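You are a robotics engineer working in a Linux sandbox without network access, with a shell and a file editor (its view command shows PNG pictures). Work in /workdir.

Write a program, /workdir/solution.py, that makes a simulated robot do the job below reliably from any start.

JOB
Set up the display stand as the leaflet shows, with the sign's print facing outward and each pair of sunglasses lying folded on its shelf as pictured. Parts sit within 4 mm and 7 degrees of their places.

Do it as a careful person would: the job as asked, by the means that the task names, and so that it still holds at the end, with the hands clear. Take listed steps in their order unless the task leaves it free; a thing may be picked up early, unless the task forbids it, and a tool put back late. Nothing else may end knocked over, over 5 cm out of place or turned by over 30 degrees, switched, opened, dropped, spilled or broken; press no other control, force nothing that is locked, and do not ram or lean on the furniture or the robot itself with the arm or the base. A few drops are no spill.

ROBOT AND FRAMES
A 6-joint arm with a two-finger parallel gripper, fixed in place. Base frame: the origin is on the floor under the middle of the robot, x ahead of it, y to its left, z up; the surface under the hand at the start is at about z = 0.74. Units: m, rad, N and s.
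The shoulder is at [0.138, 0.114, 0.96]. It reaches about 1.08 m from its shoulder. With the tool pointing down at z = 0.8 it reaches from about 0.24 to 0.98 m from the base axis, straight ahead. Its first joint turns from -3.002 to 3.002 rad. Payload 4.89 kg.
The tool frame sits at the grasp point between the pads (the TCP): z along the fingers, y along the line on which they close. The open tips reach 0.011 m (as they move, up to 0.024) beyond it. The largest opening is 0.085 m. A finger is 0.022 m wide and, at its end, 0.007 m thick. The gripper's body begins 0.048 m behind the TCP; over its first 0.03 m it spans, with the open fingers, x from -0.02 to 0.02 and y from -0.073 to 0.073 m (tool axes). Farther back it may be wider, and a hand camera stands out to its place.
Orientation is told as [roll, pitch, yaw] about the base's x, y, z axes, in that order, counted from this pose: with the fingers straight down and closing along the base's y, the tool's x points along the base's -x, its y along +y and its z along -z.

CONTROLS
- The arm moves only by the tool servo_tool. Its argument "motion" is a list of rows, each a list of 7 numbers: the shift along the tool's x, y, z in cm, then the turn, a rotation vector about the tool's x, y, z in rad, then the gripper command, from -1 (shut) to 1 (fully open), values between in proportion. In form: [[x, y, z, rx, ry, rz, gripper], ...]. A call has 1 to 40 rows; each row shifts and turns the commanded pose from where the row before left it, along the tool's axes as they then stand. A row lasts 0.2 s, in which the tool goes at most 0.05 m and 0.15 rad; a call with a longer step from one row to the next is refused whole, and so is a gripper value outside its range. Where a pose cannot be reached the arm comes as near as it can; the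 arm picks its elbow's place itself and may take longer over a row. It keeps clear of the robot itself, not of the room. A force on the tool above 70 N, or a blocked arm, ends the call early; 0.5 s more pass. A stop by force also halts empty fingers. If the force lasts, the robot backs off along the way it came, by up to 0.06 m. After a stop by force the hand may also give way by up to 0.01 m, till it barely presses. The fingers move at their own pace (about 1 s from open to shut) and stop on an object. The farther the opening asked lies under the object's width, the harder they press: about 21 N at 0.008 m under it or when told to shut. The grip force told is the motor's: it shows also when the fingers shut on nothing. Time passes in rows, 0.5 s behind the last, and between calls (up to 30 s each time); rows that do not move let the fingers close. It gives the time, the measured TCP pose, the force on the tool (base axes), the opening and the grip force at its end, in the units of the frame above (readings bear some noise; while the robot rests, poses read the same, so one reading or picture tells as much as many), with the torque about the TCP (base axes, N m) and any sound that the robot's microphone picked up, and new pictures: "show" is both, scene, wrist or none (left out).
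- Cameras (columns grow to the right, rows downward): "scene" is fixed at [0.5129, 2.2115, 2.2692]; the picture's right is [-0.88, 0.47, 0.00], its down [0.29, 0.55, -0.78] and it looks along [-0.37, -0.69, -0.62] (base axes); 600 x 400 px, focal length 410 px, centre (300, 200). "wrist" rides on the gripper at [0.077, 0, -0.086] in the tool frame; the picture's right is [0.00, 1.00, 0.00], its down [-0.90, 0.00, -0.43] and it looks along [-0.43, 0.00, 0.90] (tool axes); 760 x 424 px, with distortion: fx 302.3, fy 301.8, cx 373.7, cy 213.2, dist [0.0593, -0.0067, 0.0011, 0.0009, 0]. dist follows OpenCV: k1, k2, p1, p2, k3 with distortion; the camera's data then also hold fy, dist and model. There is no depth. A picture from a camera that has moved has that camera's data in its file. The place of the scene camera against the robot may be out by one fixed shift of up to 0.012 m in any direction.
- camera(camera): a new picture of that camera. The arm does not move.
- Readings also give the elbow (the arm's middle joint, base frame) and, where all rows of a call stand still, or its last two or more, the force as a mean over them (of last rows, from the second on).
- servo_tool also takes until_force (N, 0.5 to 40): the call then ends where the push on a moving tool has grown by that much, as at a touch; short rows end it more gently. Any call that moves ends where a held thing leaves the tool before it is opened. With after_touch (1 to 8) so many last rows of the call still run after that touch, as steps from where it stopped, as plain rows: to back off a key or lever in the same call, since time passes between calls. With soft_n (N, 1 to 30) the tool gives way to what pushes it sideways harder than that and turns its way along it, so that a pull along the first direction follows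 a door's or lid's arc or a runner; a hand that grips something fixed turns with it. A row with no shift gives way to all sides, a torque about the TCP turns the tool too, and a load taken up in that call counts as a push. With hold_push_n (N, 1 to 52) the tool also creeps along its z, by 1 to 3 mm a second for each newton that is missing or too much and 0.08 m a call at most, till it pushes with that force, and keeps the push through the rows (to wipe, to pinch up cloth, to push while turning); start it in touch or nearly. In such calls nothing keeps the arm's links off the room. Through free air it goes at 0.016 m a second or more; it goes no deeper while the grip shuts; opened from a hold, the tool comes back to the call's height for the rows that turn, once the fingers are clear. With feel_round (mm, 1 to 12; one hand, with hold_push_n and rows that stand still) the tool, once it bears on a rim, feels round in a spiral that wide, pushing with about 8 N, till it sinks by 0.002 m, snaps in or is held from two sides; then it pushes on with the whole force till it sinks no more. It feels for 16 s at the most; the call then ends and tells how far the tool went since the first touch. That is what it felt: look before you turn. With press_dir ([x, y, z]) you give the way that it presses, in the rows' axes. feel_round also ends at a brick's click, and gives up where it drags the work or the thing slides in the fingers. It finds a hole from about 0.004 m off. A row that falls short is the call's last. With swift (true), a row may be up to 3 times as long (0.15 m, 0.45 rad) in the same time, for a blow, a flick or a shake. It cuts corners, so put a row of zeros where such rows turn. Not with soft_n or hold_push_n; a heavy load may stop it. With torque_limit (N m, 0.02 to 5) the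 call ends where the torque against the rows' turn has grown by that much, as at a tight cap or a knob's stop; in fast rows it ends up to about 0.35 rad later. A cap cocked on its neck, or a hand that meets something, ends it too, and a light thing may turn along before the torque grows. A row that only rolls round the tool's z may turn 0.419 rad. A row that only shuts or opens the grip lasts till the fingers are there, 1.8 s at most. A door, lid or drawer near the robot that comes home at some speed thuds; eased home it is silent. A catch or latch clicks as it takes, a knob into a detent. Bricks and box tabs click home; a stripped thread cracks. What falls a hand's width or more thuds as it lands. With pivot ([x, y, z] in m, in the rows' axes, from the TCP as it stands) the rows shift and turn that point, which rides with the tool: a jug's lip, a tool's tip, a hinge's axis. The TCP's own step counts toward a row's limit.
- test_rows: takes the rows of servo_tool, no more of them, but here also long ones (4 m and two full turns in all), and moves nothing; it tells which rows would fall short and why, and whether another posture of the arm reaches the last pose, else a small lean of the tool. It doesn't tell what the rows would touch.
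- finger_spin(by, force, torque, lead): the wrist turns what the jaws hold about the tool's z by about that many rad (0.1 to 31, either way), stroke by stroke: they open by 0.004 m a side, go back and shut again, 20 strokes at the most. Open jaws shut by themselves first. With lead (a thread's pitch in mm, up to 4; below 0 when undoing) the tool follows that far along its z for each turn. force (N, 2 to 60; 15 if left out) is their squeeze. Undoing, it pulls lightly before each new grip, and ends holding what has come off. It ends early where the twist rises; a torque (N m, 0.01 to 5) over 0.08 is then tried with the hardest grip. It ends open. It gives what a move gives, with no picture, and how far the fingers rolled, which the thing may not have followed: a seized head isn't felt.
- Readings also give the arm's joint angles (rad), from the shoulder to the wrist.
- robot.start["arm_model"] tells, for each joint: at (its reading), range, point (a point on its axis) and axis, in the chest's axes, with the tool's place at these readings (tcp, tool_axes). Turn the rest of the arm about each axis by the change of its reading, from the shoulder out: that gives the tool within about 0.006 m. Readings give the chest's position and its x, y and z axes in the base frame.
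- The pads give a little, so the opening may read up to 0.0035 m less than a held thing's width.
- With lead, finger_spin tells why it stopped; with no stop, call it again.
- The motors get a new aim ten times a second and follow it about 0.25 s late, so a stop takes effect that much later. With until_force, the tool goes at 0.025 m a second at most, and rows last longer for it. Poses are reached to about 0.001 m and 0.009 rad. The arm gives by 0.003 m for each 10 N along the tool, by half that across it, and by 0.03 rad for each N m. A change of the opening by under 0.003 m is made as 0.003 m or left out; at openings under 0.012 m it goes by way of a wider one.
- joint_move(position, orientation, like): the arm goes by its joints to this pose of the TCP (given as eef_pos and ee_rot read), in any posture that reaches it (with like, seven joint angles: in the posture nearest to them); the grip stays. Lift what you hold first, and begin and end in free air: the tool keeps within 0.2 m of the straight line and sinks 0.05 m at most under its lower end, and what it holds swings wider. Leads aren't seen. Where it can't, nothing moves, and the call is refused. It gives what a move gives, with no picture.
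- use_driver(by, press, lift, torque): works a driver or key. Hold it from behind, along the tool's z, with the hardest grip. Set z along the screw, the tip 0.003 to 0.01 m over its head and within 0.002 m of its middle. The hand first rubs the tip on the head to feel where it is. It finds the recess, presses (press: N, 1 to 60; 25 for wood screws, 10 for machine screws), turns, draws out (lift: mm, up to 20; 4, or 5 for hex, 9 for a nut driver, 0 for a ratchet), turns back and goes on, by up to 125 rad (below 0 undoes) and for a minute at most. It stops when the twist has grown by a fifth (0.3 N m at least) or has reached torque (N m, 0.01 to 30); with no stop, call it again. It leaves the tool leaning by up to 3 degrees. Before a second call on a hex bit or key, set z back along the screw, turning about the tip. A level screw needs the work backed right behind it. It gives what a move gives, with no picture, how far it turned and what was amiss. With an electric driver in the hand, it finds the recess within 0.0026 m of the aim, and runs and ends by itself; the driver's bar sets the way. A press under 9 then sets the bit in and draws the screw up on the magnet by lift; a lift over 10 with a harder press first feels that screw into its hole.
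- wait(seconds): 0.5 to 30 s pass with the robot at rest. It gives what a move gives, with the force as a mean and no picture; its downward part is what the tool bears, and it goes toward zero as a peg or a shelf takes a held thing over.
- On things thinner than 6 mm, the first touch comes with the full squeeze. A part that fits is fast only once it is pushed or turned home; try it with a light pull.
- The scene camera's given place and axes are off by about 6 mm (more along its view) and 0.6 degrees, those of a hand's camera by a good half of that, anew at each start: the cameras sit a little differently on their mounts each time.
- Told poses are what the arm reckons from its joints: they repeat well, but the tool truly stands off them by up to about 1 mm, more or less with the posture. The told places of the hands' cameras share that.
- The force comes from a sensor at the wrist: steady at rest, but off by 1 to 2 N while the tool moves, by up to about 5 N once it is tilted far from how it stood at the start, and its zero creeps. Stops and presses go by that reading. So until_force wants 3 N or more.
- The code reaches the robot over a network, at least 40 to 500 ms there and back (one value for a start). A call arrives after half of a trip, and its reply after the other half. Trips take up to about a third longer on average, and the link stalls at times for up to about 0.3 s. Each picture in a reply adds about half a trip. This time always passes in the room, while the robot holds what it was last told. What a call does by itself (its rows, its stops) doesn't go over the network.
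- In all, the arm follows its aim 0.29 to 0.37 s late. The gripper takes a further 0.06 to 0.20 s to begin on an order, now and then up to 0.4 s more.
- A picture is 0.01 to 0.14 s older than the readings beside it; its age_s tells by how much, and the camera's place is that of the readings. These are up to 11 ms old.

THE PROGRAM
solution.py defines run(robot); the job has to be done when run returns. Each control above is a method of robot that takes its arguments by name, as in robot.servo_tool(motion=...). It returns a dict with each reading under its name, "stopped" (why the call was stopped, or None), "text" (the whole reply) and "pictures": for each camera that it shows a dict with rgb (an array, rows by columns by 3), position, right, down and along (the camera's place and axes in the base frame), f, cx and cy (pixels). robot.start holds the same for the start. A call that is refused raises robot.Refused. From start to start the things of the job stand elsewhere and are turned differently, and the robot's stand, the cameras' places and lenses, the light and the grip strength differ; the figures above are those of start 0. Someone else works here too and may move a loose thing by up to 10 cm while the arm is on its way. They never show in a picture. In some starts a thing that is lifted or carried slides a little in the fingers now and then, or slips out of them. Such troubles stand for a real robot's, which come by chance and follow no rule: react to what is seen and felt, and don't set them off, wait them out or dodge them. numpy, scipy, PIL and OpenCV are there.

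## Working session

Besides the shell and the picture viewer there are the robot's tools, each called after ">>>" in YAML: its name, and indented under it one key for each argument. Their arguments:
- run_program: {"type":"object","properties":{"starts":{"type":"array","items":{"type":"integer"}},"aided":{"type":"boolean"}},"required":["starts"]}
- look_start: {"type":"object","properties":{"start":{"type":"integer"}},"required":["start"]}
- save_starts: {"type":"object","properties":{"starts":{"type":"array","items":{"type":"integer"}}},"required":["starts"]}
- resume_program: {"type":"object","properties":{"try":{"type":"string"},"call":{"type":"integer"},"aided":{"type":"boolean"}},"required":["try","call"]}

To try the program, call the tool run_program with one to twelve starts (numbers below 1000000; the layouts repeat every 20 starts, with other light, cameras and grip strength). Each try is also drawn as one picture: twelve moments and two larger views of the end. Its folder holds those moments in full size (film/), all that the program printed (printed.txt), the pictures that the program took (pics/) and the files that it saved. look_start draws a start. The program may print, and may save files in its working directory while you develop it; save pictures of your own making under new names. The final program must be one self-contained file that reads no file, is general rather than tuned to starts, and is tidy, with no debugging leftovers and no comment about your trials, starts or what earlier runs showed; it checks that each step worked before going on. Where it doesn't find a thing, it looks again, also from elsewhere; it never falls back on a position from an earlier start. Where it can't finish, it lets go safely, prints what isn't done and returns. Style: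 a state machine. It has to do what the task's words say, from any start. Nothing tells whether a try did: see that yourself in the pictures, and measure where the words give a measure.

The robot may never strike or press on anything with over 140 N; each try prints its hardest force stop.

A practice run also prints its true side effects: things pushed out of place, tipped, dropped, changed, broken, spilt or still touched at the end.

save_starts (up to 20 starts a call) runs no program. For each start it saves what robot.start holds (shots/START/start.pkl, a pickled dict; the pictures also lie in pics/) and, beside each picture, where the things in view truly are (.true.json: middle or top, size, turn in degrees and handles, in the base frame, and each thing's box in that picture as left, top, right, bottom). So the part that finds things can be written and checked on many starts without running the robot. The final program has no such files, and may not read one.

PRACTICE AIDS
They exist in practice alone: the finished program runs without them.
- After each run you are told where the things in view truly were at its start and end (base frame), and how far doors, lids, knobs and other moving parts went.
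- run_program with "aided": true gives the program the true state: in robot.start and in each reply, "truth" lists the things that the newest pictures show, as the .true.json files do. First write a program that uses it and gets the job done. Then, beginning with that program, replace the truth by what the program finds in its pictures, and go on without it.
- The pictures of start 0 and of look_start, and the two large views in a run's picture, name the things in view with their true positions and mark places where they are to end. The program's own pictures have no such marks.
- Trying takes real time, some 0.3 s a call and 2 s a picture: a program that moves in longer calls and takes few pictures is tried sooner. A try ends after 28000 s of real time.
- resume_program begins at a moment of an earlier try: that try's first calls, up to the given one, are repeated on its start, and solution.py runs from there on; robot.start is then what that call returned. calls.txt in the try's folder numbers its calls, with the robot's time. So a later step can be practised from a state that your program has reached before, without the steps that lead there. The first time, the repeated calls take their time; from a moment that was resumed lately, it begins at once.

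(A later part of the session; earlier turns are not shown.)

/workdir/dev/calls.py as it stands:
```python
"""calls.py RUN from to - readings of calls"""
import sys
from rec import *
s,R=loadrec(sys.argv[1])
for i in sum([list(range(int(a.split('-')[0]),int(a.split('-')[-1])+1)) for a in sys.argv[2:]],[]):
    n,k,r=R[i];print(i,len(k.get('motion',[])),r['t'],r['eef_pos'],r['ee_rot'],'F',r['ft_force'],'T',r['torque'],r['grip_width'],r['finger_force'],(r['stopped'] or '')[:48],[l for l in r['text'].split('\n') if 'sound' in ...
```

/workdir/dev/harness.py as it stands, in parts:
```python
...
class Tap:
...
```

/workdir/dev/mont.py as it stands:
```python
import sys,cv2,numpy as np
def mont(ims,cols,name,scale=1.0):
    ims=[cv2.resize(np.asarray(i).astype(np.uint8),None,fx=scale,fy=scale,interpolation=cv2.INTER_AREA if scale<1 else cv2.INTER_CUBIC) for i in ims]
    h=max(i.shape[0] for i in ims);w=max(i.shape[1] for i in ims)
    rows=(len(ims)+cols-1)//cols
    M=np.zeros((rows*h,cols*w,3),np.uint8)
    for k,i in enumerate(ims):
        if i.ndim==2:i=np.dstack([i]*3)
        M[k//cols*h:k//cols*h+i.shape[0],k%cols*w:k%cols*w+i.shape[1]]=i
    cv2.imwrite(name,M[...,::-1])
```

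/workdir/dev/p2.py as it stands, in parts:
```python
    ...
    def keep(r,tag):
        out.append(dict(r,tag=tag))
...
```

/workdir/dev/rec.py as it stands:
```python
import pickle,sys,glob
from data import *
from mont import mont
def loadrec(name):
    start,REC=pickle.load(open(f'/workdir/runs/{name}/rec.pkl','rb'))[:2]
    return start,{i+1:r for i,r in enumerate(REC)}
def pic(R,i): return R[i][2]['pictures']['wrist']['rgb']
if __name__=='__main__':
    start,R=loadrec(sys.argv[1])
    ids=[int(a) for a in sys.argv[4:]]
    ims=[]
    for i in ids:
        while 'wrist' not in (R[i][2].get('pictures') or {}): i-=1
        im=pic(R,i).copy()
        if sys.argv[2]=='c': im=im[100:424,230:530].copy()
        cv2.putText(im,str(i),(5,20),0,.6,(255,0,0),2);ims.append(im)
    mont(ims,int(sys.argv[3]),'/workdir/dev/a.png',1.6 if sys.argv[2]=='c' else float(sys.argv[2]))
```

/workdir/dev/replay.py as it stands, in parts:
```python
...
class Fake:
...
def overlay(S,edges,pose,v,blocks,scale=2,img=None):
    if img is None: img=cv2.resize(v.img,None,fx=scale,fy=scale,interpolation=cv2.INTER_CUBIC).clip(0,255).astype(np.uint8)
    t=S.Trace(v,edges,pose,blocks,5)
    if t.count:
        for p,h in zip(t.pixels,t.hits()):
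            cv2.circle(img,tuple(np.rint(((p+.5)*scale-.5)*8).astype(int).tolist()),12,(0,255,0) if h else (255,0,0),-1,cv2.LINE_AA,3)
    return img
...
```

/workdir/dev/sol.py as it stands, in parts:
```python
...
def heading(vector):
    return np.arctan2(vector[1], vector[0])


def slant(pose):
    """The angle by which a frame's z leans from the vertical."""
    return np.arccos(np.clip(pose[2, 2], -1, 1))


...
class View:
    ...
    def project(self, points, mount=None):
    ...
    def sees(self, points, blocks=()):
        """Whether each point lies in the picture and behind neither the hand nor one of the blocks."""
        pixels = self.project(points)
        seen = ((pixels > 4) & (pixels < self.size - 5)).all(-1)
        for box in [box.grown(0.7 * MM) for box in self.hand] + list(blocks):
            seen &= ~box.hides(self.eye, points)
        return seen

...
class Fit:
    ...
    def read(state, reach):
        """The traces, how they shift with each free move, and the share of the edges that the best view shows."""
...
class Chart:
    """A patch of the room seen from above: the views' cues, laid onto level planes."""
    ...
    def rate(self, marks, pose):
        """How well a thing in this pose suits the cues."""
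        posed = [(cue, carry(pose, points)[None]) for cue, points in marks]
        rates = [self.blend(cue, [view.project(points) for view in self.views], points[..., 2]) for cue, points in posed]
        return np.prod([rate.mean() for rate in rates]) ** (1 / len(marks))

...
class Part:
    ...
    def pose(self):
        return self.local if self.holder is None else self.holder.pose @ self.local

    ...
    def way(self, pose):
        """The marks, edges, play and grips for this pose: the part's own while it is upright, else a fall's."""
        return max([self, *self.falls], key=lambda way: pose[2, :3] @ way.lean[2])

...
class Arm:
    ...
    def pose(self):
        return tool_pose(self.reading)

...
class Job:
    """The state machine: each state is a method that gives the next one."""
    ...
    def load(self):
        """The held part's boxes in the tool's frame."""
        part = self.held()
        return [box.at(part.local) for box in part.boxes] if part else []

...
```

```bash
cd /workdir && sed -n 1,60p runs/024_start23/log.txt | cut -c1-170; python3 dev/calls.py 024_start23 30-42 | cut -c1-260
```

```text
  3 base?      base     q1.00 s0.58 d[ 0.3 -6.5 -6.1] r[0.  0.  1.2] E[ 4.7  0.8 -6.1] 0 t0 
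 27 calibrated base     q0.95 s0.00 at [0.4474 0.1279 0.7546] yaw -119.4 E[-0.1  0.4  0.6] -0 t0 
 27 found      yellow su q0.92 s1.00 at [ 0.5342 -0.1549  0.7634] yaw -97.9 E[-0.1  0.2  0.4] 0 t1 merit 0.69 slant 0
 27 found      teal sung q0.93 s1.00 at [ 0.4528 -0.1428  0.7646] yaw -98.0 E[-0.2 -0.2 -0.4] -0 t0 merit 0.83 slant 0
 27 found      pink sung q0.96 s1.00 at [ 0.3698 -0.1311  0.7633] yaw -97.8 E[ 0.1 -0.2  0.3] 0 t1 merit 0.84 slant 0
 27 found      sh-short  q0.90 s1.00 at [0.5414 0.3893 0.7567] yaw 83.5 E[ 0.4 -1.4  0.7] -0 t0 merit 0.86 slant 0
 27 found      sh-medium q0.90 s1.00 at [0.4585 0.3985 0.7565] yaw 83.6 E[ 0.5 -0.5  0.5] -0 t0 merit 0.86 slant 0
 27 found      sh-tall p q0.89 s1.00 at [0.3757 0.4078 0.7564] yaw 83.7 E[ 0.9 -0.6  0.4] -0 t0 merit 0.85 slant 0
 27 found      sign     q0.91 s0.57 at [ 0.4352 -0.2641  0.7755] yaw 172.0 E[-0.2  0.1 -0.5] -0 t0 merit 0.74 slant 0
 27 found      tall post q0.98 s0.65 at [0.5549 0.5136 0.8048] yaw 81.2 E[ 0.7 -0.8 -0.2] -3 t0 merit 0.78 slant 0
 27 found      medium po q0.86 s0.58 at [0.4729 0.523  0.7873] yaw 80.7 E[ 0.2 -0.8  0.3] -3 t0 merit 0.71 slant 0
 27 found      short pos q0.72 s0.45 at [0.3883 0.5312 0.7628] yaw 85.1 merit 0.61 slant 12
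 27 found      post tray q0.77 s0.92 at [0.4596 0.4263 0.7394] yaw -96.4 E[  1.8  -1.2 -11.6] -0 t0 
 27 found      sample tr q0.83 s1.00 at [ 0.4502 -0.1747  0.7395] yaw -98.3 E[ 2.3  2.5 -9.5] -0 t0 
 27 plan       short pos None 0.3
 30 near       short pos q0.80 s0.45 d[1.9 8.8 1.5] r[ 0. -0.  0.] E[ 6.8 -1.2 -7. ] 1 t0 
 32 near       short pos q0.76 s0.52 d[-2.9 -4.1  6.7] r[-0.   0.  -0.1] E[3.8 2.1 0.1] 1 t0 
 34 between    short pos q0.76 s0.66 d[ 0.   0.3 -0.1] r[ 0.  -0.1  0.3] E[ 4.   2.1 -0. ] 1 t0 
 35 gripped    short pos (0.0139, 40.4, [-0.6, -1.0, 2.3])
 38 held       short pos q0.56 s0.41 d[ 1.   0.  -0.1] r[-0.   1.1  0. ] E[0.1 3.3 1. ] 1 t9 
 40 held       short pos q1.00 s0.36 d[-1.9  0.3  0.4] r[-0.1 -2.3  0. ] E[-0.   0.2  0.1] -0 t3 
 40 stand      base     q0.92 s0.76 d[-0.  -5.8 -0.2] r[0.  0.  0.7] E[-0.3  0.3  0.4] 0 t0 
 42 held       short pos q1.00 s0.36 d[-1.9  0.2  0.4] r[-0.1 -2.3  0. ] E[ 0.1 -0.4  0.9] 0 t0 
 42 stand      base     q0.89 s0.73 d[-0.2 -0.5  0.2] r[ 0.  0. -0.] E[0.2 0.3 0.5] 0 t0 
 44 touch      short pos q0.62 s0.36 d[ 0.1  0.  -0. ] r[ 0.  -0.2  0. ] E[ 0.1 -0.2  0.5] 0 t0 
 44 stand      base     q0.86 s0.73 d[0.1 0.1 0. ] r[0. 0. 0.] E[0.  0.4 0.5] 0 t0 
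 47 down       short pos (np.float64(-0.0), [-0.3, 0.0, 0.6], True)
 50 stand      base     q0.99 s0.70 d[ 0.4 -0.6 -0.2] r[0. 0. 0.] E[-0.5  0.6  0.3] 0 t0 
 50 placed     short pos q1.00 s0.68 d[0.1 0.2 1.6] r[-0.4 -0.  -0.6] E[ 0.8 -0.3  1.9] -1 t0 
 50 plan       medium po None 0.2
 53 near       medium po q0.00 s0.58 d[0. 0. 0.] r[0. 0. 0.] E[48.4 20.2  0.3] -0 t0 
 63 found      sh-short  q0.96 s1.00 at [0.3822 0.3528 0.7562] yaw 81.9 E[-0.2 -0.2  0.2] -0 t0 merit 0.84 slant 0
 63 found      sh-medium q0.83 s0.96 at [0.4652 0.3425 0.756 ] yaw 81.7 E[-0.5 -0.3  0. ] -0 t0 merit 0.72 slant 0
 63 found      tall post q0.96 s0.65 at [0.5675 0.4585 0.805 ] yaw 77.6 E[ 0.6 -0.4  0. ] -3 t0 merit 0.72 slant 0
 63 found      medium po q0.85 s0.66 at [0.4848 0.4719 0.7877] yaw 78.2 E[-0.2  0.1  0.7] -3 t0 merit 0.66 slant 0
 63 found      post tray q0.78 s0.76 at [0.4695 0.379  0.7408] yaw -99.1 E[ -0.9  -0.6 -10.2] -0 t0 
 63 plan       medium po None 0.2
 66 near       medium po q1.00 s0.62 d[ 0.4  0.2 -0.1] r[0.  0.  2.6] E[ 0.1 -0.2  0.6] -0 t0 
 68 near       medium po q0.89 s0.75 d[-0.4 -0.2  0.3] r[0. 0. 0.] E[-0.1  0.1  0.8] -0 t0 
 70 between    medium po q0.84 s0.75 d[-0.1  0.   0.7] r[0. 0. 0.] E[-0.1  0.2  1.5] -0 t0 
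 71 gripped    medium po (0.0121, 39.5, [1.2, -0.6, 0.7])
 74 held       medium po q0.90 s0.44 d[0.5 0.2 0.3] r[ 0.1  0.6 -0. ] E[0.7 1.  1.2] -0 t0 
 76 held       medium po q1.00 s0.44 d[-0.2  0.1  0.6] r[-0.  -0.5  0. ] E[-0.2  0.2  0.3] -1 t1 
 76 stand      base     q0.85 s0.69 d[-0.2  0.  -0.1] r[ 0.   0.  -0.1] E[-0.5  0.3  0.2] 0 t0 
 78 touch      medium po q1.00 s0.44 d[ 0.   0.  -0.1] r[-0.1  0.1 -0. ] E[ 0.1  0.  -0.3] -0 t0 
 78 stand      base     q0.85 s0.68 d[ 0.1  0.2 -0.1] r[0.  0.  0.1] E[-0.7  0.4  0.1] 0 t0 
 81 down       medium po (np.float64(0.2), [1.0, 1.2, 1.3], True)
 84 stand      base     q0.86 s0.72 d[ 0.1  0.6 -0.1] r[0. 0. 0.] E[-0.4  0.6  0. ] 0 t0 
 84 placed     medium po q1.00 s0.75 d[-0.1  0.2  0.7] r[-0.2 -0.   0.3] E[ 0.1 -0.2  1.2] 1 t0 
 84 plan       tall post None 0.3
 87 near       tall post q1.00 s0.65 d[-0.4 -0.3 -0.2] r[0.  0.  3.2] E[ 0.2 -0.1 -0.2] -0 t0 
 89 near       tall post q0.93 s0.77 d[-0.5  0.6  0.7] r[0. 0. 0.] E[0.7 0.4 0.5] -0 t0 
 91 between    tall post q0.92 s0.77 d[-0.   0.   0.2] r[0. 0. 0.] E[0.7 0.4 0.6] -0 t0 
 92 gripped    tall post (0.0121, 39.4, [1.1, 0.2, 1.2])
 95 held       tall post q0.96 s0.54 d[0.2 0.1 0.1] r[-0.2  0.5 -0. ] E[-0.1  0.8  0.4] -0 t0 
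 97 held       tall post q1.00 s0.52 d[-0.7  0.1  0.4] r[ 0.1 -0.2  0. ] E[ 0.7 -0.4  0.2] -1 t1 
 97 stand      base     q0.89 s0.43 d[-0.2 -0.4  0. ] r[ 0.  0. -0.] E[0.  0.6 0. ] 0 t0 
 99 touch      tall post q1.00 s0.52 d[-0.1  0.   0.3] r[-0.   0.1 -0. ] E[ 0.7 -0.8  0.1] -1 t1 
 99 stand      base     q0.85 s0.42 d[0.3 0.1 0.3] r[0. 0. 0.] E[-0.2  0.8  0.3] 0 t0 
102 down       tall post (np.float64(-0.5), [0.3, 0.1, 1.1], True)
30 1 94.5 [0.3931, 0.4504, 0.8644] [0.19, 0.1, -0.068] F [-0.1, 0.4, 1.2] T [-0.08, -0.02, 0.01] 0.0443 0.1  []
31 7 96.9 [0.3925, 0.5345, 0.8311] [0.187, 0.1, -0.068] F [-0.1, 0.8, 0.5] T [-0.1, -0.01, 0.0] 0.0443 0.1  []
32 1 97.9 [0.3925, 0.5343, 0.8312] [0.187, 0.1, -0.068] F [0.0, 0.7, 0.5] T [-0.09, -0.01, 0.01] 0.0443 0.0  []
33 8 100.4 [0.3897, 0.5305, 0.797] [0.187, 0.1, -0.068] F [-0.4, 1.2, 1.3] T [-0.18, -0.06, 0.01] 0.0443 0.1  []
34 1 101.4 [0.3897, 0.5305, 0.7972] [0.187, 0.1, -0.068] F [-0.1, 1.3, 1.3] T [-0.21, -0.02, 0.03] 0.0443 0.1  []
35 1 103.2 [0.3896, 0.53, 0.7974] [0.166, 0.101, -0.078] F [-0.6, -1.0, 2.3] T [-0.82, 0.04, -0.26] 0.0139 40.4  []
36 2 104.4 [0.3899, 0.5301, 0.8022] [0.166, 0.101, -0.078] F [0.0, -0.7, -3.1] T [-0.74, 0.18, -0.25] 0.0136 39.4  []
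37 4 106.0 [0.3903, 0.53, 0.8309] [0.18, 0.101, -0.071] F [-0.4, 0.3, -4.5] T [-0.32, 0.05, -0.11] 0.0124 40.5  []
38 1 107.0 [0.3902, 0.53, 0.8308] [0.182, 0.099, -0.071] F [-0.8, 0.5, -3.9] T [-0.46, 0.04, -0.24] 0.0124 39.5  []
39 16 111.3 [0.4466, 0.1936, 0.8446] [0.004, -0.023, -0.511] F [0.9, -0.2, -0.2] T [0.05, 0.15, -0.02] 0.0121 39.7  []
40 1 112.3 [0.4466, 0.1939, 0.8447] [0.004, -0.021, -0.512] F [0.9, -0.1, 0.0] T [0.02, 0.15, -0.02] 0.0121 39.9  []
41 1 113.5 [0.4447, 0.188, 0.8457] [0.004, 0.037, -0.503] F [0.5, 0.0, -0.2] T [0.0, 0.09, 0.0] 0.0121 39.8  []
42 1 114.5 [0.4446, 0.188, 0.8456] [0.002, 0.037, -0.503] F [0.7, 0.2, -0.2] T [-0.02, 0.13, 0.0] 0.0121 39.9  []
```

View /workdir/runs/024_start23/film.png

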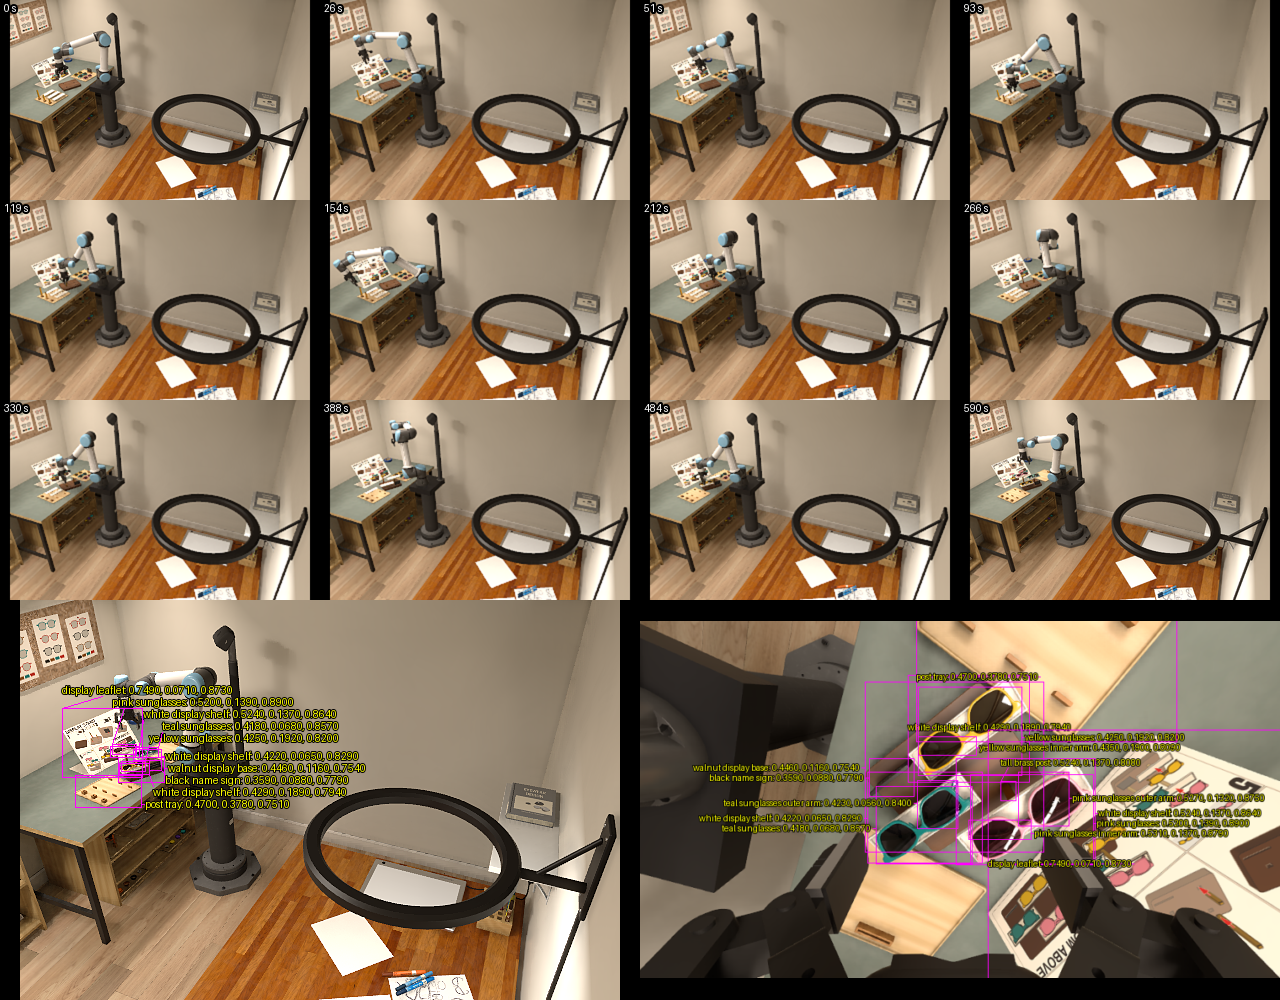

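```bash
cd /workdir && cat dev/replay.py && cat dev/views.py && cat dev/state.py && cat dev/loc.py && cat dev/t_survey.py
```

```text
"""replay.py RUN [call:tag ...]  - replays the recorded replies through the run's own solution (or the current with CUR=1), draws fits"""
import sys,os,pickle,importlib.util,numpy as np,cv2
from mont import mont
class Fake:
    class Refused(Exception): pass
    def __init__(s,start,REC): s.start,s.REC,s.i=start,REC,0
    def __getattr__(s,name):
        def call(**kw):
            if s.i>=len(s.REC): raise StopIteration
            n,k,r=s.REC[s.i]
            if n!=name or ('show' in k)!=('show' in kw): print('DIVERGED at',s.i+1);raise StopIteration
            s.i+=1;return r
        return call
def replay(run,cur=False,upto=10**9):
    path='/workdir/solution.py' if cur else f'/workdir/runs/{run}/solution.py'
    sp=importlib.util.spec_from_file_location('S',path);S=importlib.util.module_from_spec(sp);sp.loader.exec_module(S)
    start,REC=pickle.load(open(f'/workdir/runs/{run}/rec.pkl','rb'))[:2]
    np.set_printoptions(suppress=True)
    fits={};cap=[]
    fp,nt=S.fit_pose,S.note
    def fit_pose(edges,pose,views,leeway,blocks=(),own=(),**kw):
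        f=fp(edges,pose,views,leeway,blocks,own,**kw);f.args=(edges,pose,list(views),leeway,list(blocks)+[b.at(f.pose) for b in own],kw);return f
    def note(tag,part,fit=None,*a,**kw):
        nt(tag,part,fit,*a,**kw)
        if fit is not None and hasattr(fit,'args'): cap.append((len(S.REC),tag.strip(),part,fit))
    S.fit_pose,S.note=fit_pose,note
    job=S.Job(S.Tap(Fake(start,REC[:upto])))
    try: job.run()
    except StopIteration: pass
    S.fit_pose=fp
    return S,job,cap
def overlay(S,edges,pose,v,blocks,scale=2,img=None):
    if img is None: img=cv2.resize(v.img,None,fx=scale,fy=scale,interpolation=cv2.INTER_CUBIC).clip(0,255).astype(np.uint8)
    t=S.Trace(v,edges,pose,blocks,5)
    if t.count:
        for p,h in zip(t.pixels,t.hits()):
            cv2.circle(img,tuple(np.rint(((p+.5)*scale-.5)*8).astype(int).tolist()),12,(0,255,0) if h else (255,0,0),-1,cv2.LINE_AA,3)
    return img
if __name__=='__main__':
    want=[a.split(':') for a in sys.argv[2:]]
    S,job,cap=replay(sys.argv[1],os.environ.get('CUR'),max([int(w[0]) for w in want]) if want else 10**9)
    if not want: print('\n'.join(S.LOG))
    ims=[];sc=float(os.environ.get('SC',1.25))
    for n,tag in want:
        for c in cap:
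            if c[0]==int(n) and c[1]==tag:
                e,p,views,l,b,kw=c[3].args
                im=overlay(S,e,c[3].pose,views[-1],b,sc)
                if os.environ.get("CROP"): x0,x1,y0,y1=(220,540,0,424) if os.environ["CROP"]=="1" else map(int,os.environ["CROP"].split(","));im=im[int(y0*sc):int(y1*sc),int(x0*sc):int(x1*sc)].copy()
                cv2.putText(im,f'{n} {tag} q{c[3].quality:.2f}',(5,20),0,.6,(255,0,0),2);ims.append(im)
    if ims: mont(ims,int(os.environ.get('COLS',2)),'/workdir/dev/a.png')
"""views.py RUN call tag [part] [radius px] - all views of one fit, cropped round the part"""
import sys,os
from replay import *
run,n,tag=sys.argv[1],int(sys.argv[2]),sys.argv[3];name=sys.argv[4] if len(sys.argv)>4 else '';r=int(sys.argv[5]) if len(sys.argv)>5 else 90
S,job,cap=replay(run,os.environ.get('CUR'),n)
ims=[]
for c in cap:
    if c[0]==n and c[1]==tag and name in c[2].name:
        e,p,views,l,b,kw=c[3].args;sc=200/r
        for v in views:
            u=v.project(c[3].pose[:3,3])
            if not v.sees(c[3].pose[None,:3,3])[0]: continue
            im=overlay(S,e,c[3].pose,v,b,sc);im=cv2.copyMakeBorder(im,200,200,200,200,0);x,y=(u*sc).astype(int)
            ims.append(im[y:y+400,x:x+400].copy())
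mont(ims[:8],4,'/workdir/dev/a.png')
"""state.py RUN - saves the job's state at each LOST of a run to dev/states/RUN_call.pkl (with the views of the seek that follows)"""
import sys,os,pickle,importlib.util,numpy as np
from replay import Fake
def dump(run,only):
    sp=importlib.util.spec_from_file_location('S',f'/workdir/runs/{run}/solution.py');S=importlib.util.module_from_spec(sp);sp.loader.exec_module(S)
    start,REC=pickle.load(open(f'/workdir/runs/{run}/rec.pkl','rb'))[:2]
    job=S.Job(S.Tap(Fake(start,REC)));lost=S.Job.seek
    def hook(self):
        n=len(S.REC)
        if only and n not in only: return lost(self)
        things=[self.base,self.leaflet]+self.trays+self.parts+getattr(self,'skipped',[])
        pics=[r for _,k,r in REC[n:n+14] if 'show' in k][:4]
        st=dict(mount=self.arm.camera.mount,cast=self.arm.camera.cast,clearings=self.clearings,part=self.part.name,
            things={t.name:(t.last if t is self.part else t.pose,t.holder is self.base) for t in things},skipped=[p.name for p in getattr(self,'skipped',[])],pics=pics,command=self.arm.command)
        pickle.dump(st,open(f'/workdir/dev/states/{run}_{n}.pkl','wb'));print(run,n,self.part.name)
        return lost(self)
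    S.Job.seek=hook
    try: job.run()
    except StopIteration: pass
os.makedirs('/workdir/dev/states',exist_ok=True)
for r in sys.argv[1:]: dump(r.split(':')[0],[int(x) for x in r.split(':')[1].split(',')] if ':' in r else None)
"""loc.py STATE.. - runs the current search and plan on a saved seek; draws the fit"""
import sys,os,pickle,time,numpy as np,cv2
from replay import overlay
from mont import mont
import types
S=types.ModuleType('S')
exec(open('/workdir/dev/sol.py').read()+open('/workdir/dev/harness.py').read()+open('/workdir/dev/resume.py').read(),S.__dict__)
np.set_printoptions(suppress=True,precision=3)
class R: pass
def load(name):
    st=pickle.load(open(f'/workdir/dev/states/{name}.pkl','rb'))
    r=R();r.start=st['pics'][-1];job=S.Job(r);S.restore(job,st)
    views=[S.View(job.arm.camera,p) for p in st['pics']]
    T={}
    for p in st['pics']:
        for t in p.get('truth') or []: T[t['name'],tuple(np.round(t['centre'],2))]=t
    S.REC[:]=[('',{},{'truth':list(T.values())})]
    return job,views,st
if __name__=='__main__':
    ims=[]
    for name in sys.argv[1:]:
        job,views,st=load(name);part=job.part;S.LOG.clear()
        spot=np.array([*part.pose[:2,3],S.BASE_TOP]);part.put(None);t=time.time()
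        if os.environ.get('V'):
            rl=job.refit_loose
            def show(p,v,pose=None,share=1):
                f=rl(p,v,pose,share)
                if pose is not None: print('   fit',f.pose[:3,3],'up',f.pose[2,:3],'q%.2f s%.2f'%(f.quality,f.shown),S.truth_error(p,f.pose))
                return f
            job.refit_loose=show
            se=S.Chart.search
            def search(c,*a):
                r=se(c,*a);print('  search',[(round(s,2),p[:3,3].round(3).tolist()) for s,p in r]);return r
            S.Chart.search=search
        job.take_stock(S.Chart(views,spot,0.16,3*S.MM))
        print(name,part.name,'%.0fs'%(time.time()-t),' | '.join(l[14:] for l in S.LOG if 'found' in l) or 'NOT FOUND')
        if part.pose is not None:
            t=time.time();c,g,_=job.plan(part,part.pose);print('    plan %.1f'%c,g and (g.lands,g.opening,'tilt %.0f'%(180-S.slant(part.pose@g.pose)/S.DEG)),'%.1fs'%(time.time()-t))
            for v in views[1::2]:
                u=v.project(part.pose[:3,3]);sc=1.8
                im=overlay(S,part.way(part.pose).edges,part.pose,v,[],sc);im=cv2.copyMakeBorder(im,200,200,200,200,0);x,y=np.clip((u*sc).astype(int),0,[int(760*sc),int(424*sc)])
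                ims.append(im[y+40:y+360,x+40:x+360].copy())
    if ims: mont(ims[:18],6,'/workdir/dev/a.png')
import sys,time
from replay import *
for run in sys.argv[1:]:
    t=time.time()
    S,job,cap=replay(run,True,40)
    print(run,'%.0fs'%(time.time()-t))
    for l in S.LOG:
        if 'tray' in l or 'sample' in l or 'base?' in l or 'near' in l[:14] or 'between' in l or ('merit' in l and float(l.split('merit')[1].split()[0])<.72): print('  ',l[:130])
    del S,job,cap
```

```bash
cd /workdir && cat > dev/t_loc1.py <<'EOF'
"""t_loc1.py RUN NAME - verbose survey search for one part"""
import sys,os,pickle,importlib.util,numpy as np,cv2,types
from replay import Fake,overlay
from mont import mont
S=types.ModuleType('S');exec(open('/workdir/dev/sol.py').read()+open('/workdir/dev/harness.py').read(),S.__dict__)
np.set_printoptions(suppress=True,precision=3)
run,name=sys.argv[1:3]
start,REC=pickle.load(open(f'/workdir/runs/{run}/rec.pkl','rb'))[:2];REC=REC[:34]
job=S.Job(S.Tap(Fake(start,REC)))
loc=job.locate;rl=job.refit_loose;keep=[]
def locate(part,chart):
    if name not in part.name: return loc(part,chart)
    def show(p,v,pose=None,share=1):
        f=rl(p,v,pose,share);r=chart.rate(p.way(f.pose).marks,f.pose)
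        print('   fit from',pose[:3,3],'->',f.pose[:3,3],'slant %.0f yaw %.0f'%(S.slant(f.pose)/S.DEG,S.heading(f.pose[:,0])/S.DEG),'q%.2f s%.2f rate %.2f'%(f.quality,f.shown,r));keep.append((f,v))
        return f
    job.refit_loose=show
    se=S.Chart.search
    def search(c,*a):
        r=se(c,*a);print('  search',[(round(s,2),p[:3,3].round(3).tolist()) for s,p in r]);return r
    S.Chart.search=search
    loc(part,chart)
    S.Chart.search=se;job.refit_loose=rl
    f,views=keep[0];ims=[];r=45
    for v in views:
        if not v.sees(f.pose[None,:3,3])[0]: continue
        u=v.project(f.pose[:3,3]);sc=200/r
        im=overlay(S,part.edges,f.pose,v,[],sc);im=cv2.copyMakeBorder(im,200,200,200,200,0);x,y=(u*sc).astype(int)
        ims.append(im[y:y+400,x:x+400].copy())
    mont(ims[:8],4,'/workdir/dev/a.png')
job.locate=locate
try: job.run()
except StopIteration: pass
print('\n'.join(l for l in S.LOG if 'found' in l and name[:8] in l))
EOF
timeout 300 python3 dev/t_loc1.py 024_start23 "short post" 2>&1 | cut -c1-220 | tail -50
```

```text
  search [(0.83, [0.387, 0.524, 0.77]), (0.74, [0.539, -0.152, 0.77]), (0.67, [0.543, -0.176, 0.77]), (0.66, [0.543, -0.2, 0.77])]
   fit from [0.387 0.524 0.77 ] -> [0.39  0.532 0.77 ] slant 0 yaw -2 q0.66 s0.50 rate 0.63
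   fit from [0.387 0.524 0.77 ] -> [0.391 0.521 0.77 ] slant 0 yaw 12 q0.58 s0.50 rate 0.79
   fit from [0.387 0.524 0.77 ] -> [0.388 0.521 0.77 ] slant 0 yaw 75 q0.64 s0.64 rate 0.78
   fit from [ 0.539 -0.152  0.77 ] -> [ 0.536 -0.152  0.77 ] slant 0 yaw 6 q0.31 s0.50 rate 0.65
   fit from [ 0.539 -0.152  0.77 ] -> [ 0.543 -0.152  0.77 ] slant 0 yaw 7 q0.19 s0.48 rate 0.47
   fit from [ 0.539 -0.152  0.77 ] -> [ 0.543 -0.153  0.77 ] slant 0 yaw 75 q0.24 s0.50 rate 0.51
   fit from [ 0.543 -0.176  0.77 ] -> [ 0.537 -0.174  0.77 ] slant 0 yaw 0 q0.31 s0.50 rate 0.19
   fit from [ 0.543 -0.176  0.77 ] -> [ 0.539 -0.178  0.77 ] slant 0 yaw 33 q0.24 s0.50 rate 0.37
   fit from [ 0.543 -0.176  0.77 ] -> [ 0.536 -0.175  0.77 ] slant 0 yaw 71 q0.23 s0.50 rate 0.17
   fit from [ 0.543 -0.2    0.77 ] -> [ 0.538 -0.205  0.77 ] slant 0 yaw -10 q0.33 s0.50 rate 0.54
   fit from [ 0.543 -0.2    0.77 ] -> [ 0.538 -0.204  0.77 ] slant 0 yaw 44 q0.29 s0.75 rate 0.52
   fit from [ 0.543 -0.2    0.77 ] -> [ 0.539 -0.204  0.77 ] slant 0 yaw 61 q0.34 s0.50 rate 0.52
  search [(0.83, [0.387, 0.528, 0.768]), (0.76, [0.539, -0.152, 0.782]), (0.67, [0.391, 0.512, 0.782]), (0.66, [0.543, -0.176, 0.768])]
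   fit from [0.387 0.528 0.768] -> [0.39  0.533 0.769] slant 0 yaw -1 q0.60 s0.50 rate 0.63
   fit from [0.387 0.528 0.768] -> [0.391 0.532 0.767] slant 0 yaw 71 q0.60 s0.50 rate 0.67
   fit from [0.387 0.528 0.768] -> [0.39  0.532 0.769] slant 0 yaw 84 q0.67 s0.50 rate 0.64
   fit from [ 0.539 -0.152  0.782] -> [ 0.534 -0.155  0.78 ] slant 0 yaw -5 q0.21 s0.73 rate 0.53
   fit from [ 0.539 -0.152  0.782] -> [ 0.54  -0.155  0.783] slant 0 yaw 28 q0.20 s0.61 rate 0.62
   fit from [ 0.539 -0.152  0.782] -> [ 0.542 -0.154  0.781] slant 0 yaw 82 q0.21 s0.57 rate 0.53
   fit from [0.391 0.512 0.782] -> [0.389 0.531 0.771] slant 0 yaw 5 q0.61 s0.50 rate 0.64
   fit from [0.391 0.512 0.782] -> [0.39  0.521 0.77 ] slant 0 yaw 14 q0.56 s0.50 rate 0.79
   fit from [0.391 0.512 0.782] -> [0.388 0.521 0.77 ] slant 0 yaw 71 q0.59 s0.50 rate 0.77
   fit from [ 0.543 -0.176  0.768] -> [ 0.539 -0.177  0.762] slant 0 yaw 82 q0.36 s0.50 rate 0.25
   fit from [ 0.543 -0.176  0.768] -> [ 0.539 -0.186  0.767] slant 0 yaw 106 q0.24 s0.50 rate 0.43
   fit from [ 0.543 -0.176  0.768] -> [ 0.539 -0.178  0.765] slant 0 yaw 121 q0.25 s0.50 rate 0.24
  search [(0.85, [0.547, -0.14, 0.774]), (0.76, [0.543, -0.168, 0.774]), (0.74, [0.543, -0.196, 0.774]), (0.72, [0.523, -0.172, 0.774])]
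   fit from [ 0.547 -0.14   0.774] -> [ 0.546 -0.143  0.769] slant 84 yaw 166 q0.52 s0.62 rate 0.45
   fit from [ 0.543 -0.168  0.774] -> [ 0.538 -0.168  0.773] slant 86 yaw 6 q0.37 s0.53 rate 0.50
   fit from [ 0.543 -0.196  0.774] -> [ 0.54  -0.202  0.77 ] slant 95 yaw -7 q0.43 s0.79 rate 0.51
   fit from [ 0.523 -0.172  0.774] -> [ 0.524 -0.17   0.772] slant 83 yaw 143 q0.26 s0.83 rate 0.56
  search [(0.85, [0.387, 0.528, 0.769]), (0.8, [0.531, -0.164, 0.766]), (0.77, [0.535, -0.14, 0.766]), (0.76, [0.555, -0.112, 0.766])]
   fit from [0.387 0.528 0.769] -> [0.389 0.531 0.764] slant 12 yaw 14 q0.59 s0.45 rate 0.85
   fit from [0.387 0.528 0.769] -> [0.387 0.526 0.769] slant 12 yaw 72 q0.65 s0.50 rate 0.79
   fit from [0.387 0.528 0.769] -> [0.388 0.531 0.763] slant 12 yaw 85 q0.72 s0.45 rate 0.85
   fit from [ 0.531 -0.164  0.766] -> [ 0.527 -0.161  0.765] slant 40 yaw 151 q0.29 s0.45 rate 0.60
   fit from [ 0.531 -0.164  0.766] -> [ 0.529 -0.157  0.756] slant 40 yaw 175 q0.21 s0.32 rate 0.58
   fit from [ 0.531 -0.164  0.766] -> [ 0.533 -0.161  0.766] slant 40 yaw -167 q0.22 s0.45 rate 0.68
   fit from [ 0.535 -0.14   0.766] -> [ 0.535 -0.143  0.761] slant 40 yaw 16 q0.17 s0.39 rate 0.66
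   fit from [ 0.535 -0.14   0.766] -> [ 0.535 -0.142  0.764] slant 40 yaw 32 q0.20 s0.43 rate 0.72
   fit from [ 0.535 -0.14   0.766] -> [ 0.539 -0.138  0.766] slant 40 yaw 82 q0.25 s0.43 rate 0.59
   fit from [ 0.555 -0.112  0.766] -> [ 0.552 -0.112  0.761] slant 40 yaw 79 q0.30 s0.34 rate 0.35
   fit from [ 0.555 -0.112  0.766] -> [ 0.552 -0.111  0.764] slant 40 yaw 86 q0.24 s0.39 rate 0.37
   fit from [ 0.555 -0.112  0.766] -> [ 0.55  -0.117  0.765] slant 40 yaw 158 q0.30 s0.41 rate 0.42
  search [(0.8, [0.547, -0.136, 0.775]), (0.75, [0.543, -0.196, 0.775]), (0.74, [0.543, -0.168, 0.775]), (0.74, [0.555, -0.112, 0.775])]
   fit from [ 0.547 -0.136  0.775] -> [ 0.545 -0.141  0.771] slant 95 yaw -12 q0.50 s0.36 rate 0.58
   fit from [ 0.543 -0.196  0.775] -> [ 0.54  -0.2    0.769] slant 76 yaw 176 q0.83 s0.17 rate 0.36
   fit from [ 0.543 -0.168  0.775] -> [ 0.54  -0.168  0.776] slant 81 yaw -178 q0.26 s0.81 rate 0.52
   fit from [ 0.555 -0.112  0.775] -> [ 0.551 -0.118  0.77 ] slant 85 yaw 178 q0.46 s0.60 rate 0.46
 27 found      short pos q0.72 s0.45 at [0.388 0.531 0.763] yaw 85.1 merit 0.61 slant 12
```

View /workdir/dev/a.png

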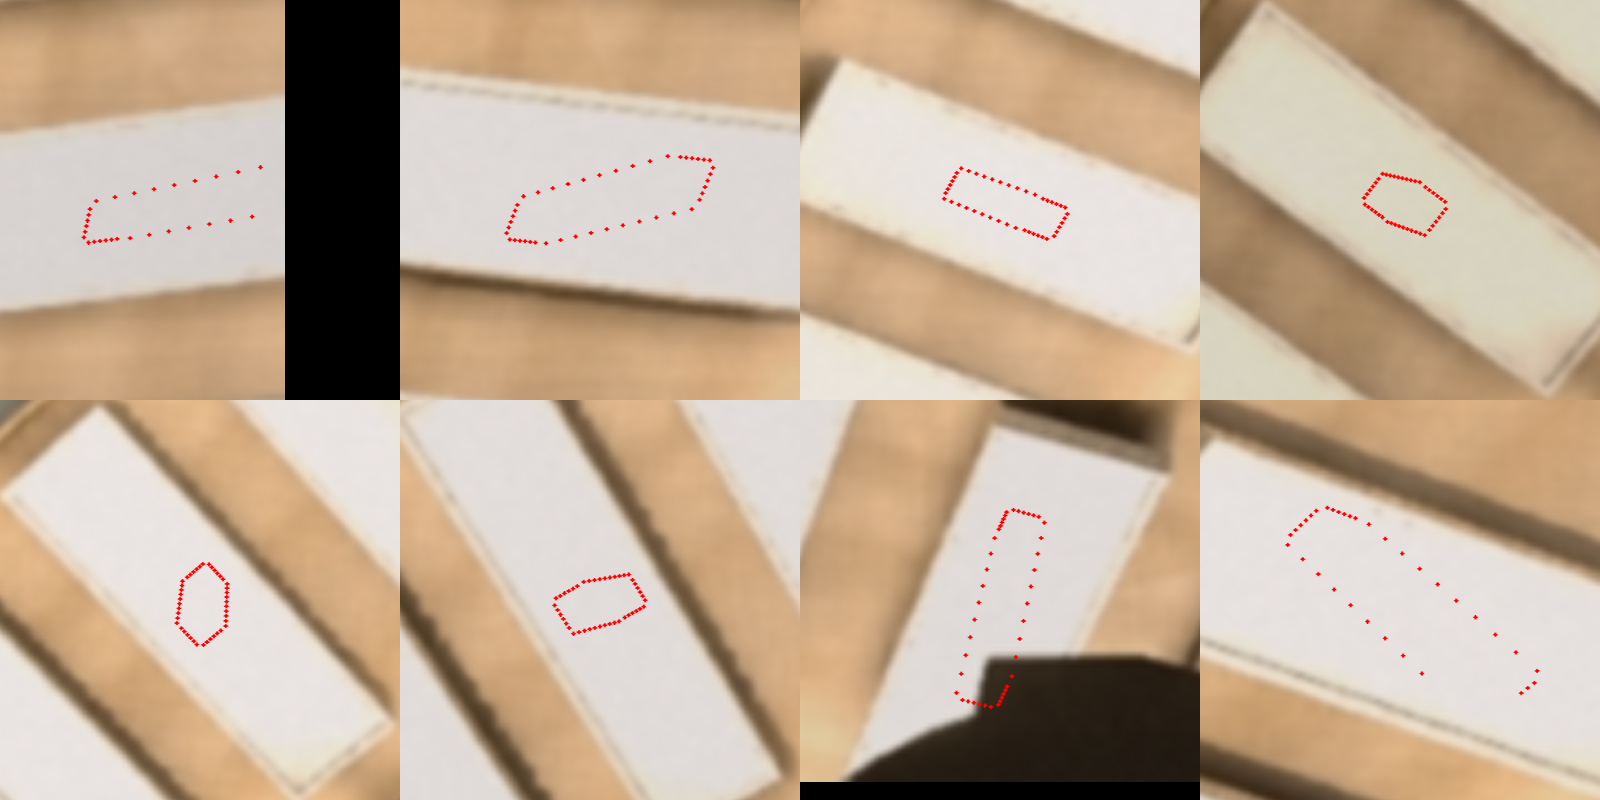

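```bash
cd /workdir && sed -i 's/if name not in part.name: return/if name!=part.name: return/' dev/t_loc1.py && timeout 300 python3 dev/t_loc1.py 024_start23 "short post" 2>&1 | tail -1
```

```text
 27 found      short pos q0.72 s0.45 at [0.388 0.531 0.763] yaw 85.1 merit 0.61 slant 12
```

View /workdir/dev/a.png

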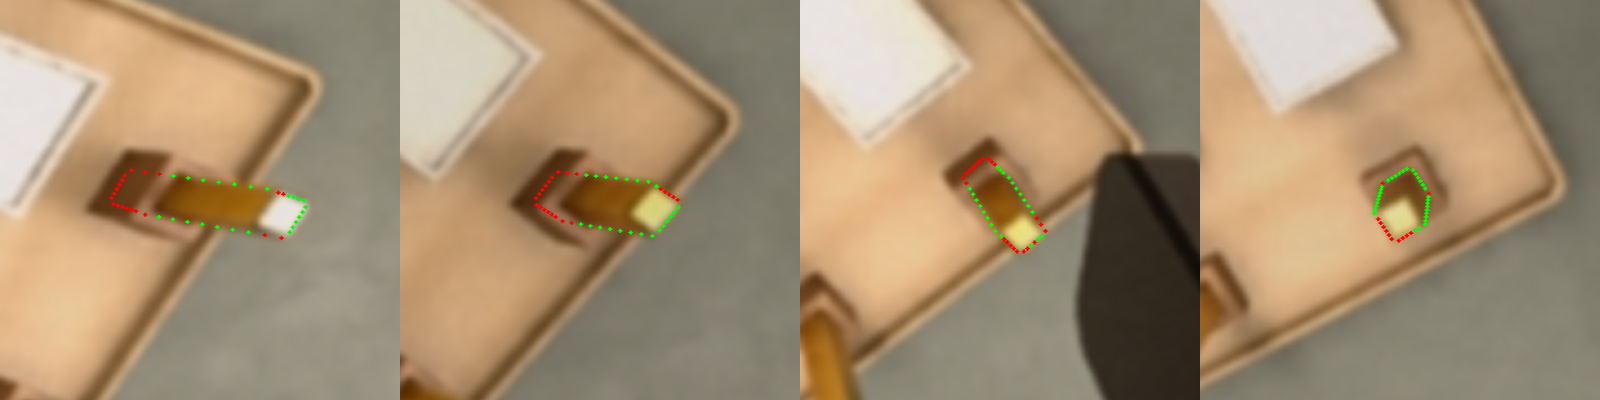

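```bash
cd /workdir && cat > dev/t_lift.py <<'EOF'
import sys,pickle,re,numpy as np,glob
for run in sys.argv[1:]:
    start,REC=pickle.load(open(f'runs/{run}/rec.pkl','rb'))[:2]
    out=[]
    for l in open(f'runs/{run}/log.txt'):
        if ' gripped ' in l:
            n=int(l[:3]);name=l[15:24]
            b=[i for i in range(n-1,n-6,-1) if 'show' in REC[i-1][1]]
            F=lambda i:np.array(REC[i-1][2]['ft_force']);T=lambda i:np.array(REC[i-1][2]['torque'])
            if n+3>len(REC): continue
            out.append('%s %4.1f %4.1f %4.1f T%.2f'%(name[:5],F(b[0])[2]-F(n+1)[2],F(b[0])[2]-F(n+2)[2],F(b[0])[2]-F(n+3)[2],np.linalg.norm(T(n)-T(b[0]))))
    print(run,' | '.join(out))
    del REC
EOF
for r in 024_start2{0,1,3,4,5,6,7,8,9} 015_start11; do python3 dev/t_lift.py $r; done
```

```text
024_start20 short  1.1  1.7  1.8 T0.07 | mediu  1.6  2.3  2.3 T0.05 | tall   2.1  1.9  1.8 T0.02 | sign   1.2  1.7  1.8 T0.14 | sh-sh  1.1  0.8  0.9 T0.06 | sh-me  0.9  1.4  1.0 T0.08 | sh-ta  1.0  1.6  1.2 T0.02 | sh-ta  0.7  1.0  1.3 T0.08 | yello  0.5  0.8  0.7 T0.05 | teal   0.9  1.6  1.4 T0.09 | pink   0.5  0.9  0.8 T0.06
024_start21 short  1.6  2.2  2.4 T0.02 | mediu  2.2  2.1  1.9 T0.04 | tall   1.8  1.7  1.9 T0.06 | sign   1.1  1.3  1.4 T0.01 | sh-sh  1.4  1.3  1.2 T0.06 | sh-me  2.3  2.3  2.2 T0.02 | sh-ta  2.1  1.6  1.6 T0.05 | yello  1.3  1.6  1.6 T0.01 | teal   0.5  1.2  1.1 T0.01 | pink   1.4  1.3  1.4 T0.04
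024_start23 short  4.4  5.8  5.2 T0.68 | mediu  0.4  1.5  1.6 T0.02 | tall   2.8  2.0  1.9 T0.04 | sign   1.3  0.9  1.3 T0.14 | sh-sh  1.3  1.5  1.2 T0.03 | sh-me  1.3  1.1  1.2 T0.08 | sh-ta  0.7  1.3  1.0 T0.06 | yello  0.1  0.5  0.7 T0.04 | teal   0.8  1.0  1.0 T0.04 | pink   0.9  0.8  1.0 T0.02
024_start24 short  1.6  2.4  2.1 T0.11 | mediu  2.1  2.3  2.2 T0.02 | tall   1.5  1.2  1.0 T0.05 | sign   0.5  0.6  0.6 T0.03 | sh-sh  0.5  1.3  1.3 T0.03 | sh-me  1.1  1.7  1.7 T0.07 | sh-me  1.1  1.3  1.4 T0.05 | sh-ta  1.4  0.9  1.4 T0.07 | yello  0.4  1.1  1.1 T0.13 | teal   0.3  1.5  1.7 T0.12 | pink   0.3  0.2  0.3 T0.07 | pink  -0.1  0.5  0.2 T0.05
024_start25 short  0.6  1.5  1.7 T0.04 | mediu  1.4  1.3  1.5 T0.10 | tall   1.7  1.7  1.8 T0.02 | sign   0.0  0.2  0.3 T0.22 | sh-sh  1.1  1.4  1.1 T0.02 | sh-me  1.0  1.3  1.1 T0.06 | sh-ta  1.0  0.9  1.2 T0.21 | yello  0.0  0.3  0.3 T0.06 | teal   0.9  0.9  1.0 T0.06 | pink   0.5  0.0  0.3 T0.02
024_start26 short  1.1  1.2  1.1 T0.05 | mediu  0.6  1.2  1.2 T0.11 | tall   1.3  1.6  2.0 T0.09 | sign   0.5  0.4  0.5 T0.07 | sh-sh  0.6  0.7  0.8 T0.08 | sh-me  0.0  0.5  0.4 T0.01 | sh-ta  0.9  1.5  1.7 T0.06 | yello  0.1  0.6  0.6 T0.15 | teal   0.0  0.3  0.3 T0.12 | pink   0.8  0.8  0.8 T0.05
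024_start27 short  1.0  0.8  0.8 T0.03 | mediu  1.5  1.6  1.4 T0.11 | tall   2.1  2.2  2.3 T0.04 | sign   0.9  0.6  0.7 T0.12 | sh-sh  0.6  1.2  1.1 T0.01 | sh-me  1.2  1.3  1.5 T0.02 | sh-ta  0.4  0.6  0.7 T0.04 | yello  0.6  0.7  0.7 T0.02 | teal   0.3  0.9  0.3 T0.02 | pink   0.6  1.0  0.8 T0.02
024_start28 short  1.2  1.5  1.4 T0.02 | mediu  1.5  1.6  1.4 T0.09 | tall   1.4  1.5  1.6 T0.04 | sign   0.9  1.0  1.3 T0.02 | sh-sh  0.5 -0.3 -0.3 T0.06 | sh-me  1.4  0.6  0.8 T0.01 | sh-ta  0.9  1.1  0.9 T0.10 | yello  0.8 -0.3 -0.2 T0.01 | teal   0.4  0.6  0.5 T0.01 | pink   0.5  0.6  0.4 T0.06
024_start29 short  1.0  1.1  1.0 T0.01 | mediu  1.3  1.8  1.7 T0.04 | tall   1.7  1.7  1.7 T0.04 | sign   1.0  0.6  0.3 T0.06 | sh-sh  0.7  0.6  0.8 T0.07 | sh-me  0.8  0.3  0.7 T0.02 | sh-ta  0.8  0.8  1.0 T0.03 | yello  1.0  0.4  0.6 T0.09 | teal   0.9  0.4  0.7 T0.05 | pink   0.4  0.3  0.2 T0.13
015_start11 short  7.6  7.6  5.8 T0.18 | short  6.2  6.3  7.4 T0.09 | short  2.3  2.4  1.4 T0.05 | mediu  1.9  2.1  0.8 T0.04 | tall   2.3  2.1  2.1 T0.13 | sign   0.9  0.9  0.2 T0.06 | sh-sh  0.7  0.7  1.0 T0.01 | sh-me  1.3  1.4  0.3 T0.05 | sh-ta  1.0  1.2  0.9 T0.27 | yello  0.4  0.1 -0.3 T0.02 | teal   1.3  1.2  0.5 T0.04 | pink   0.9  0.8  0.3 T0.01
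```

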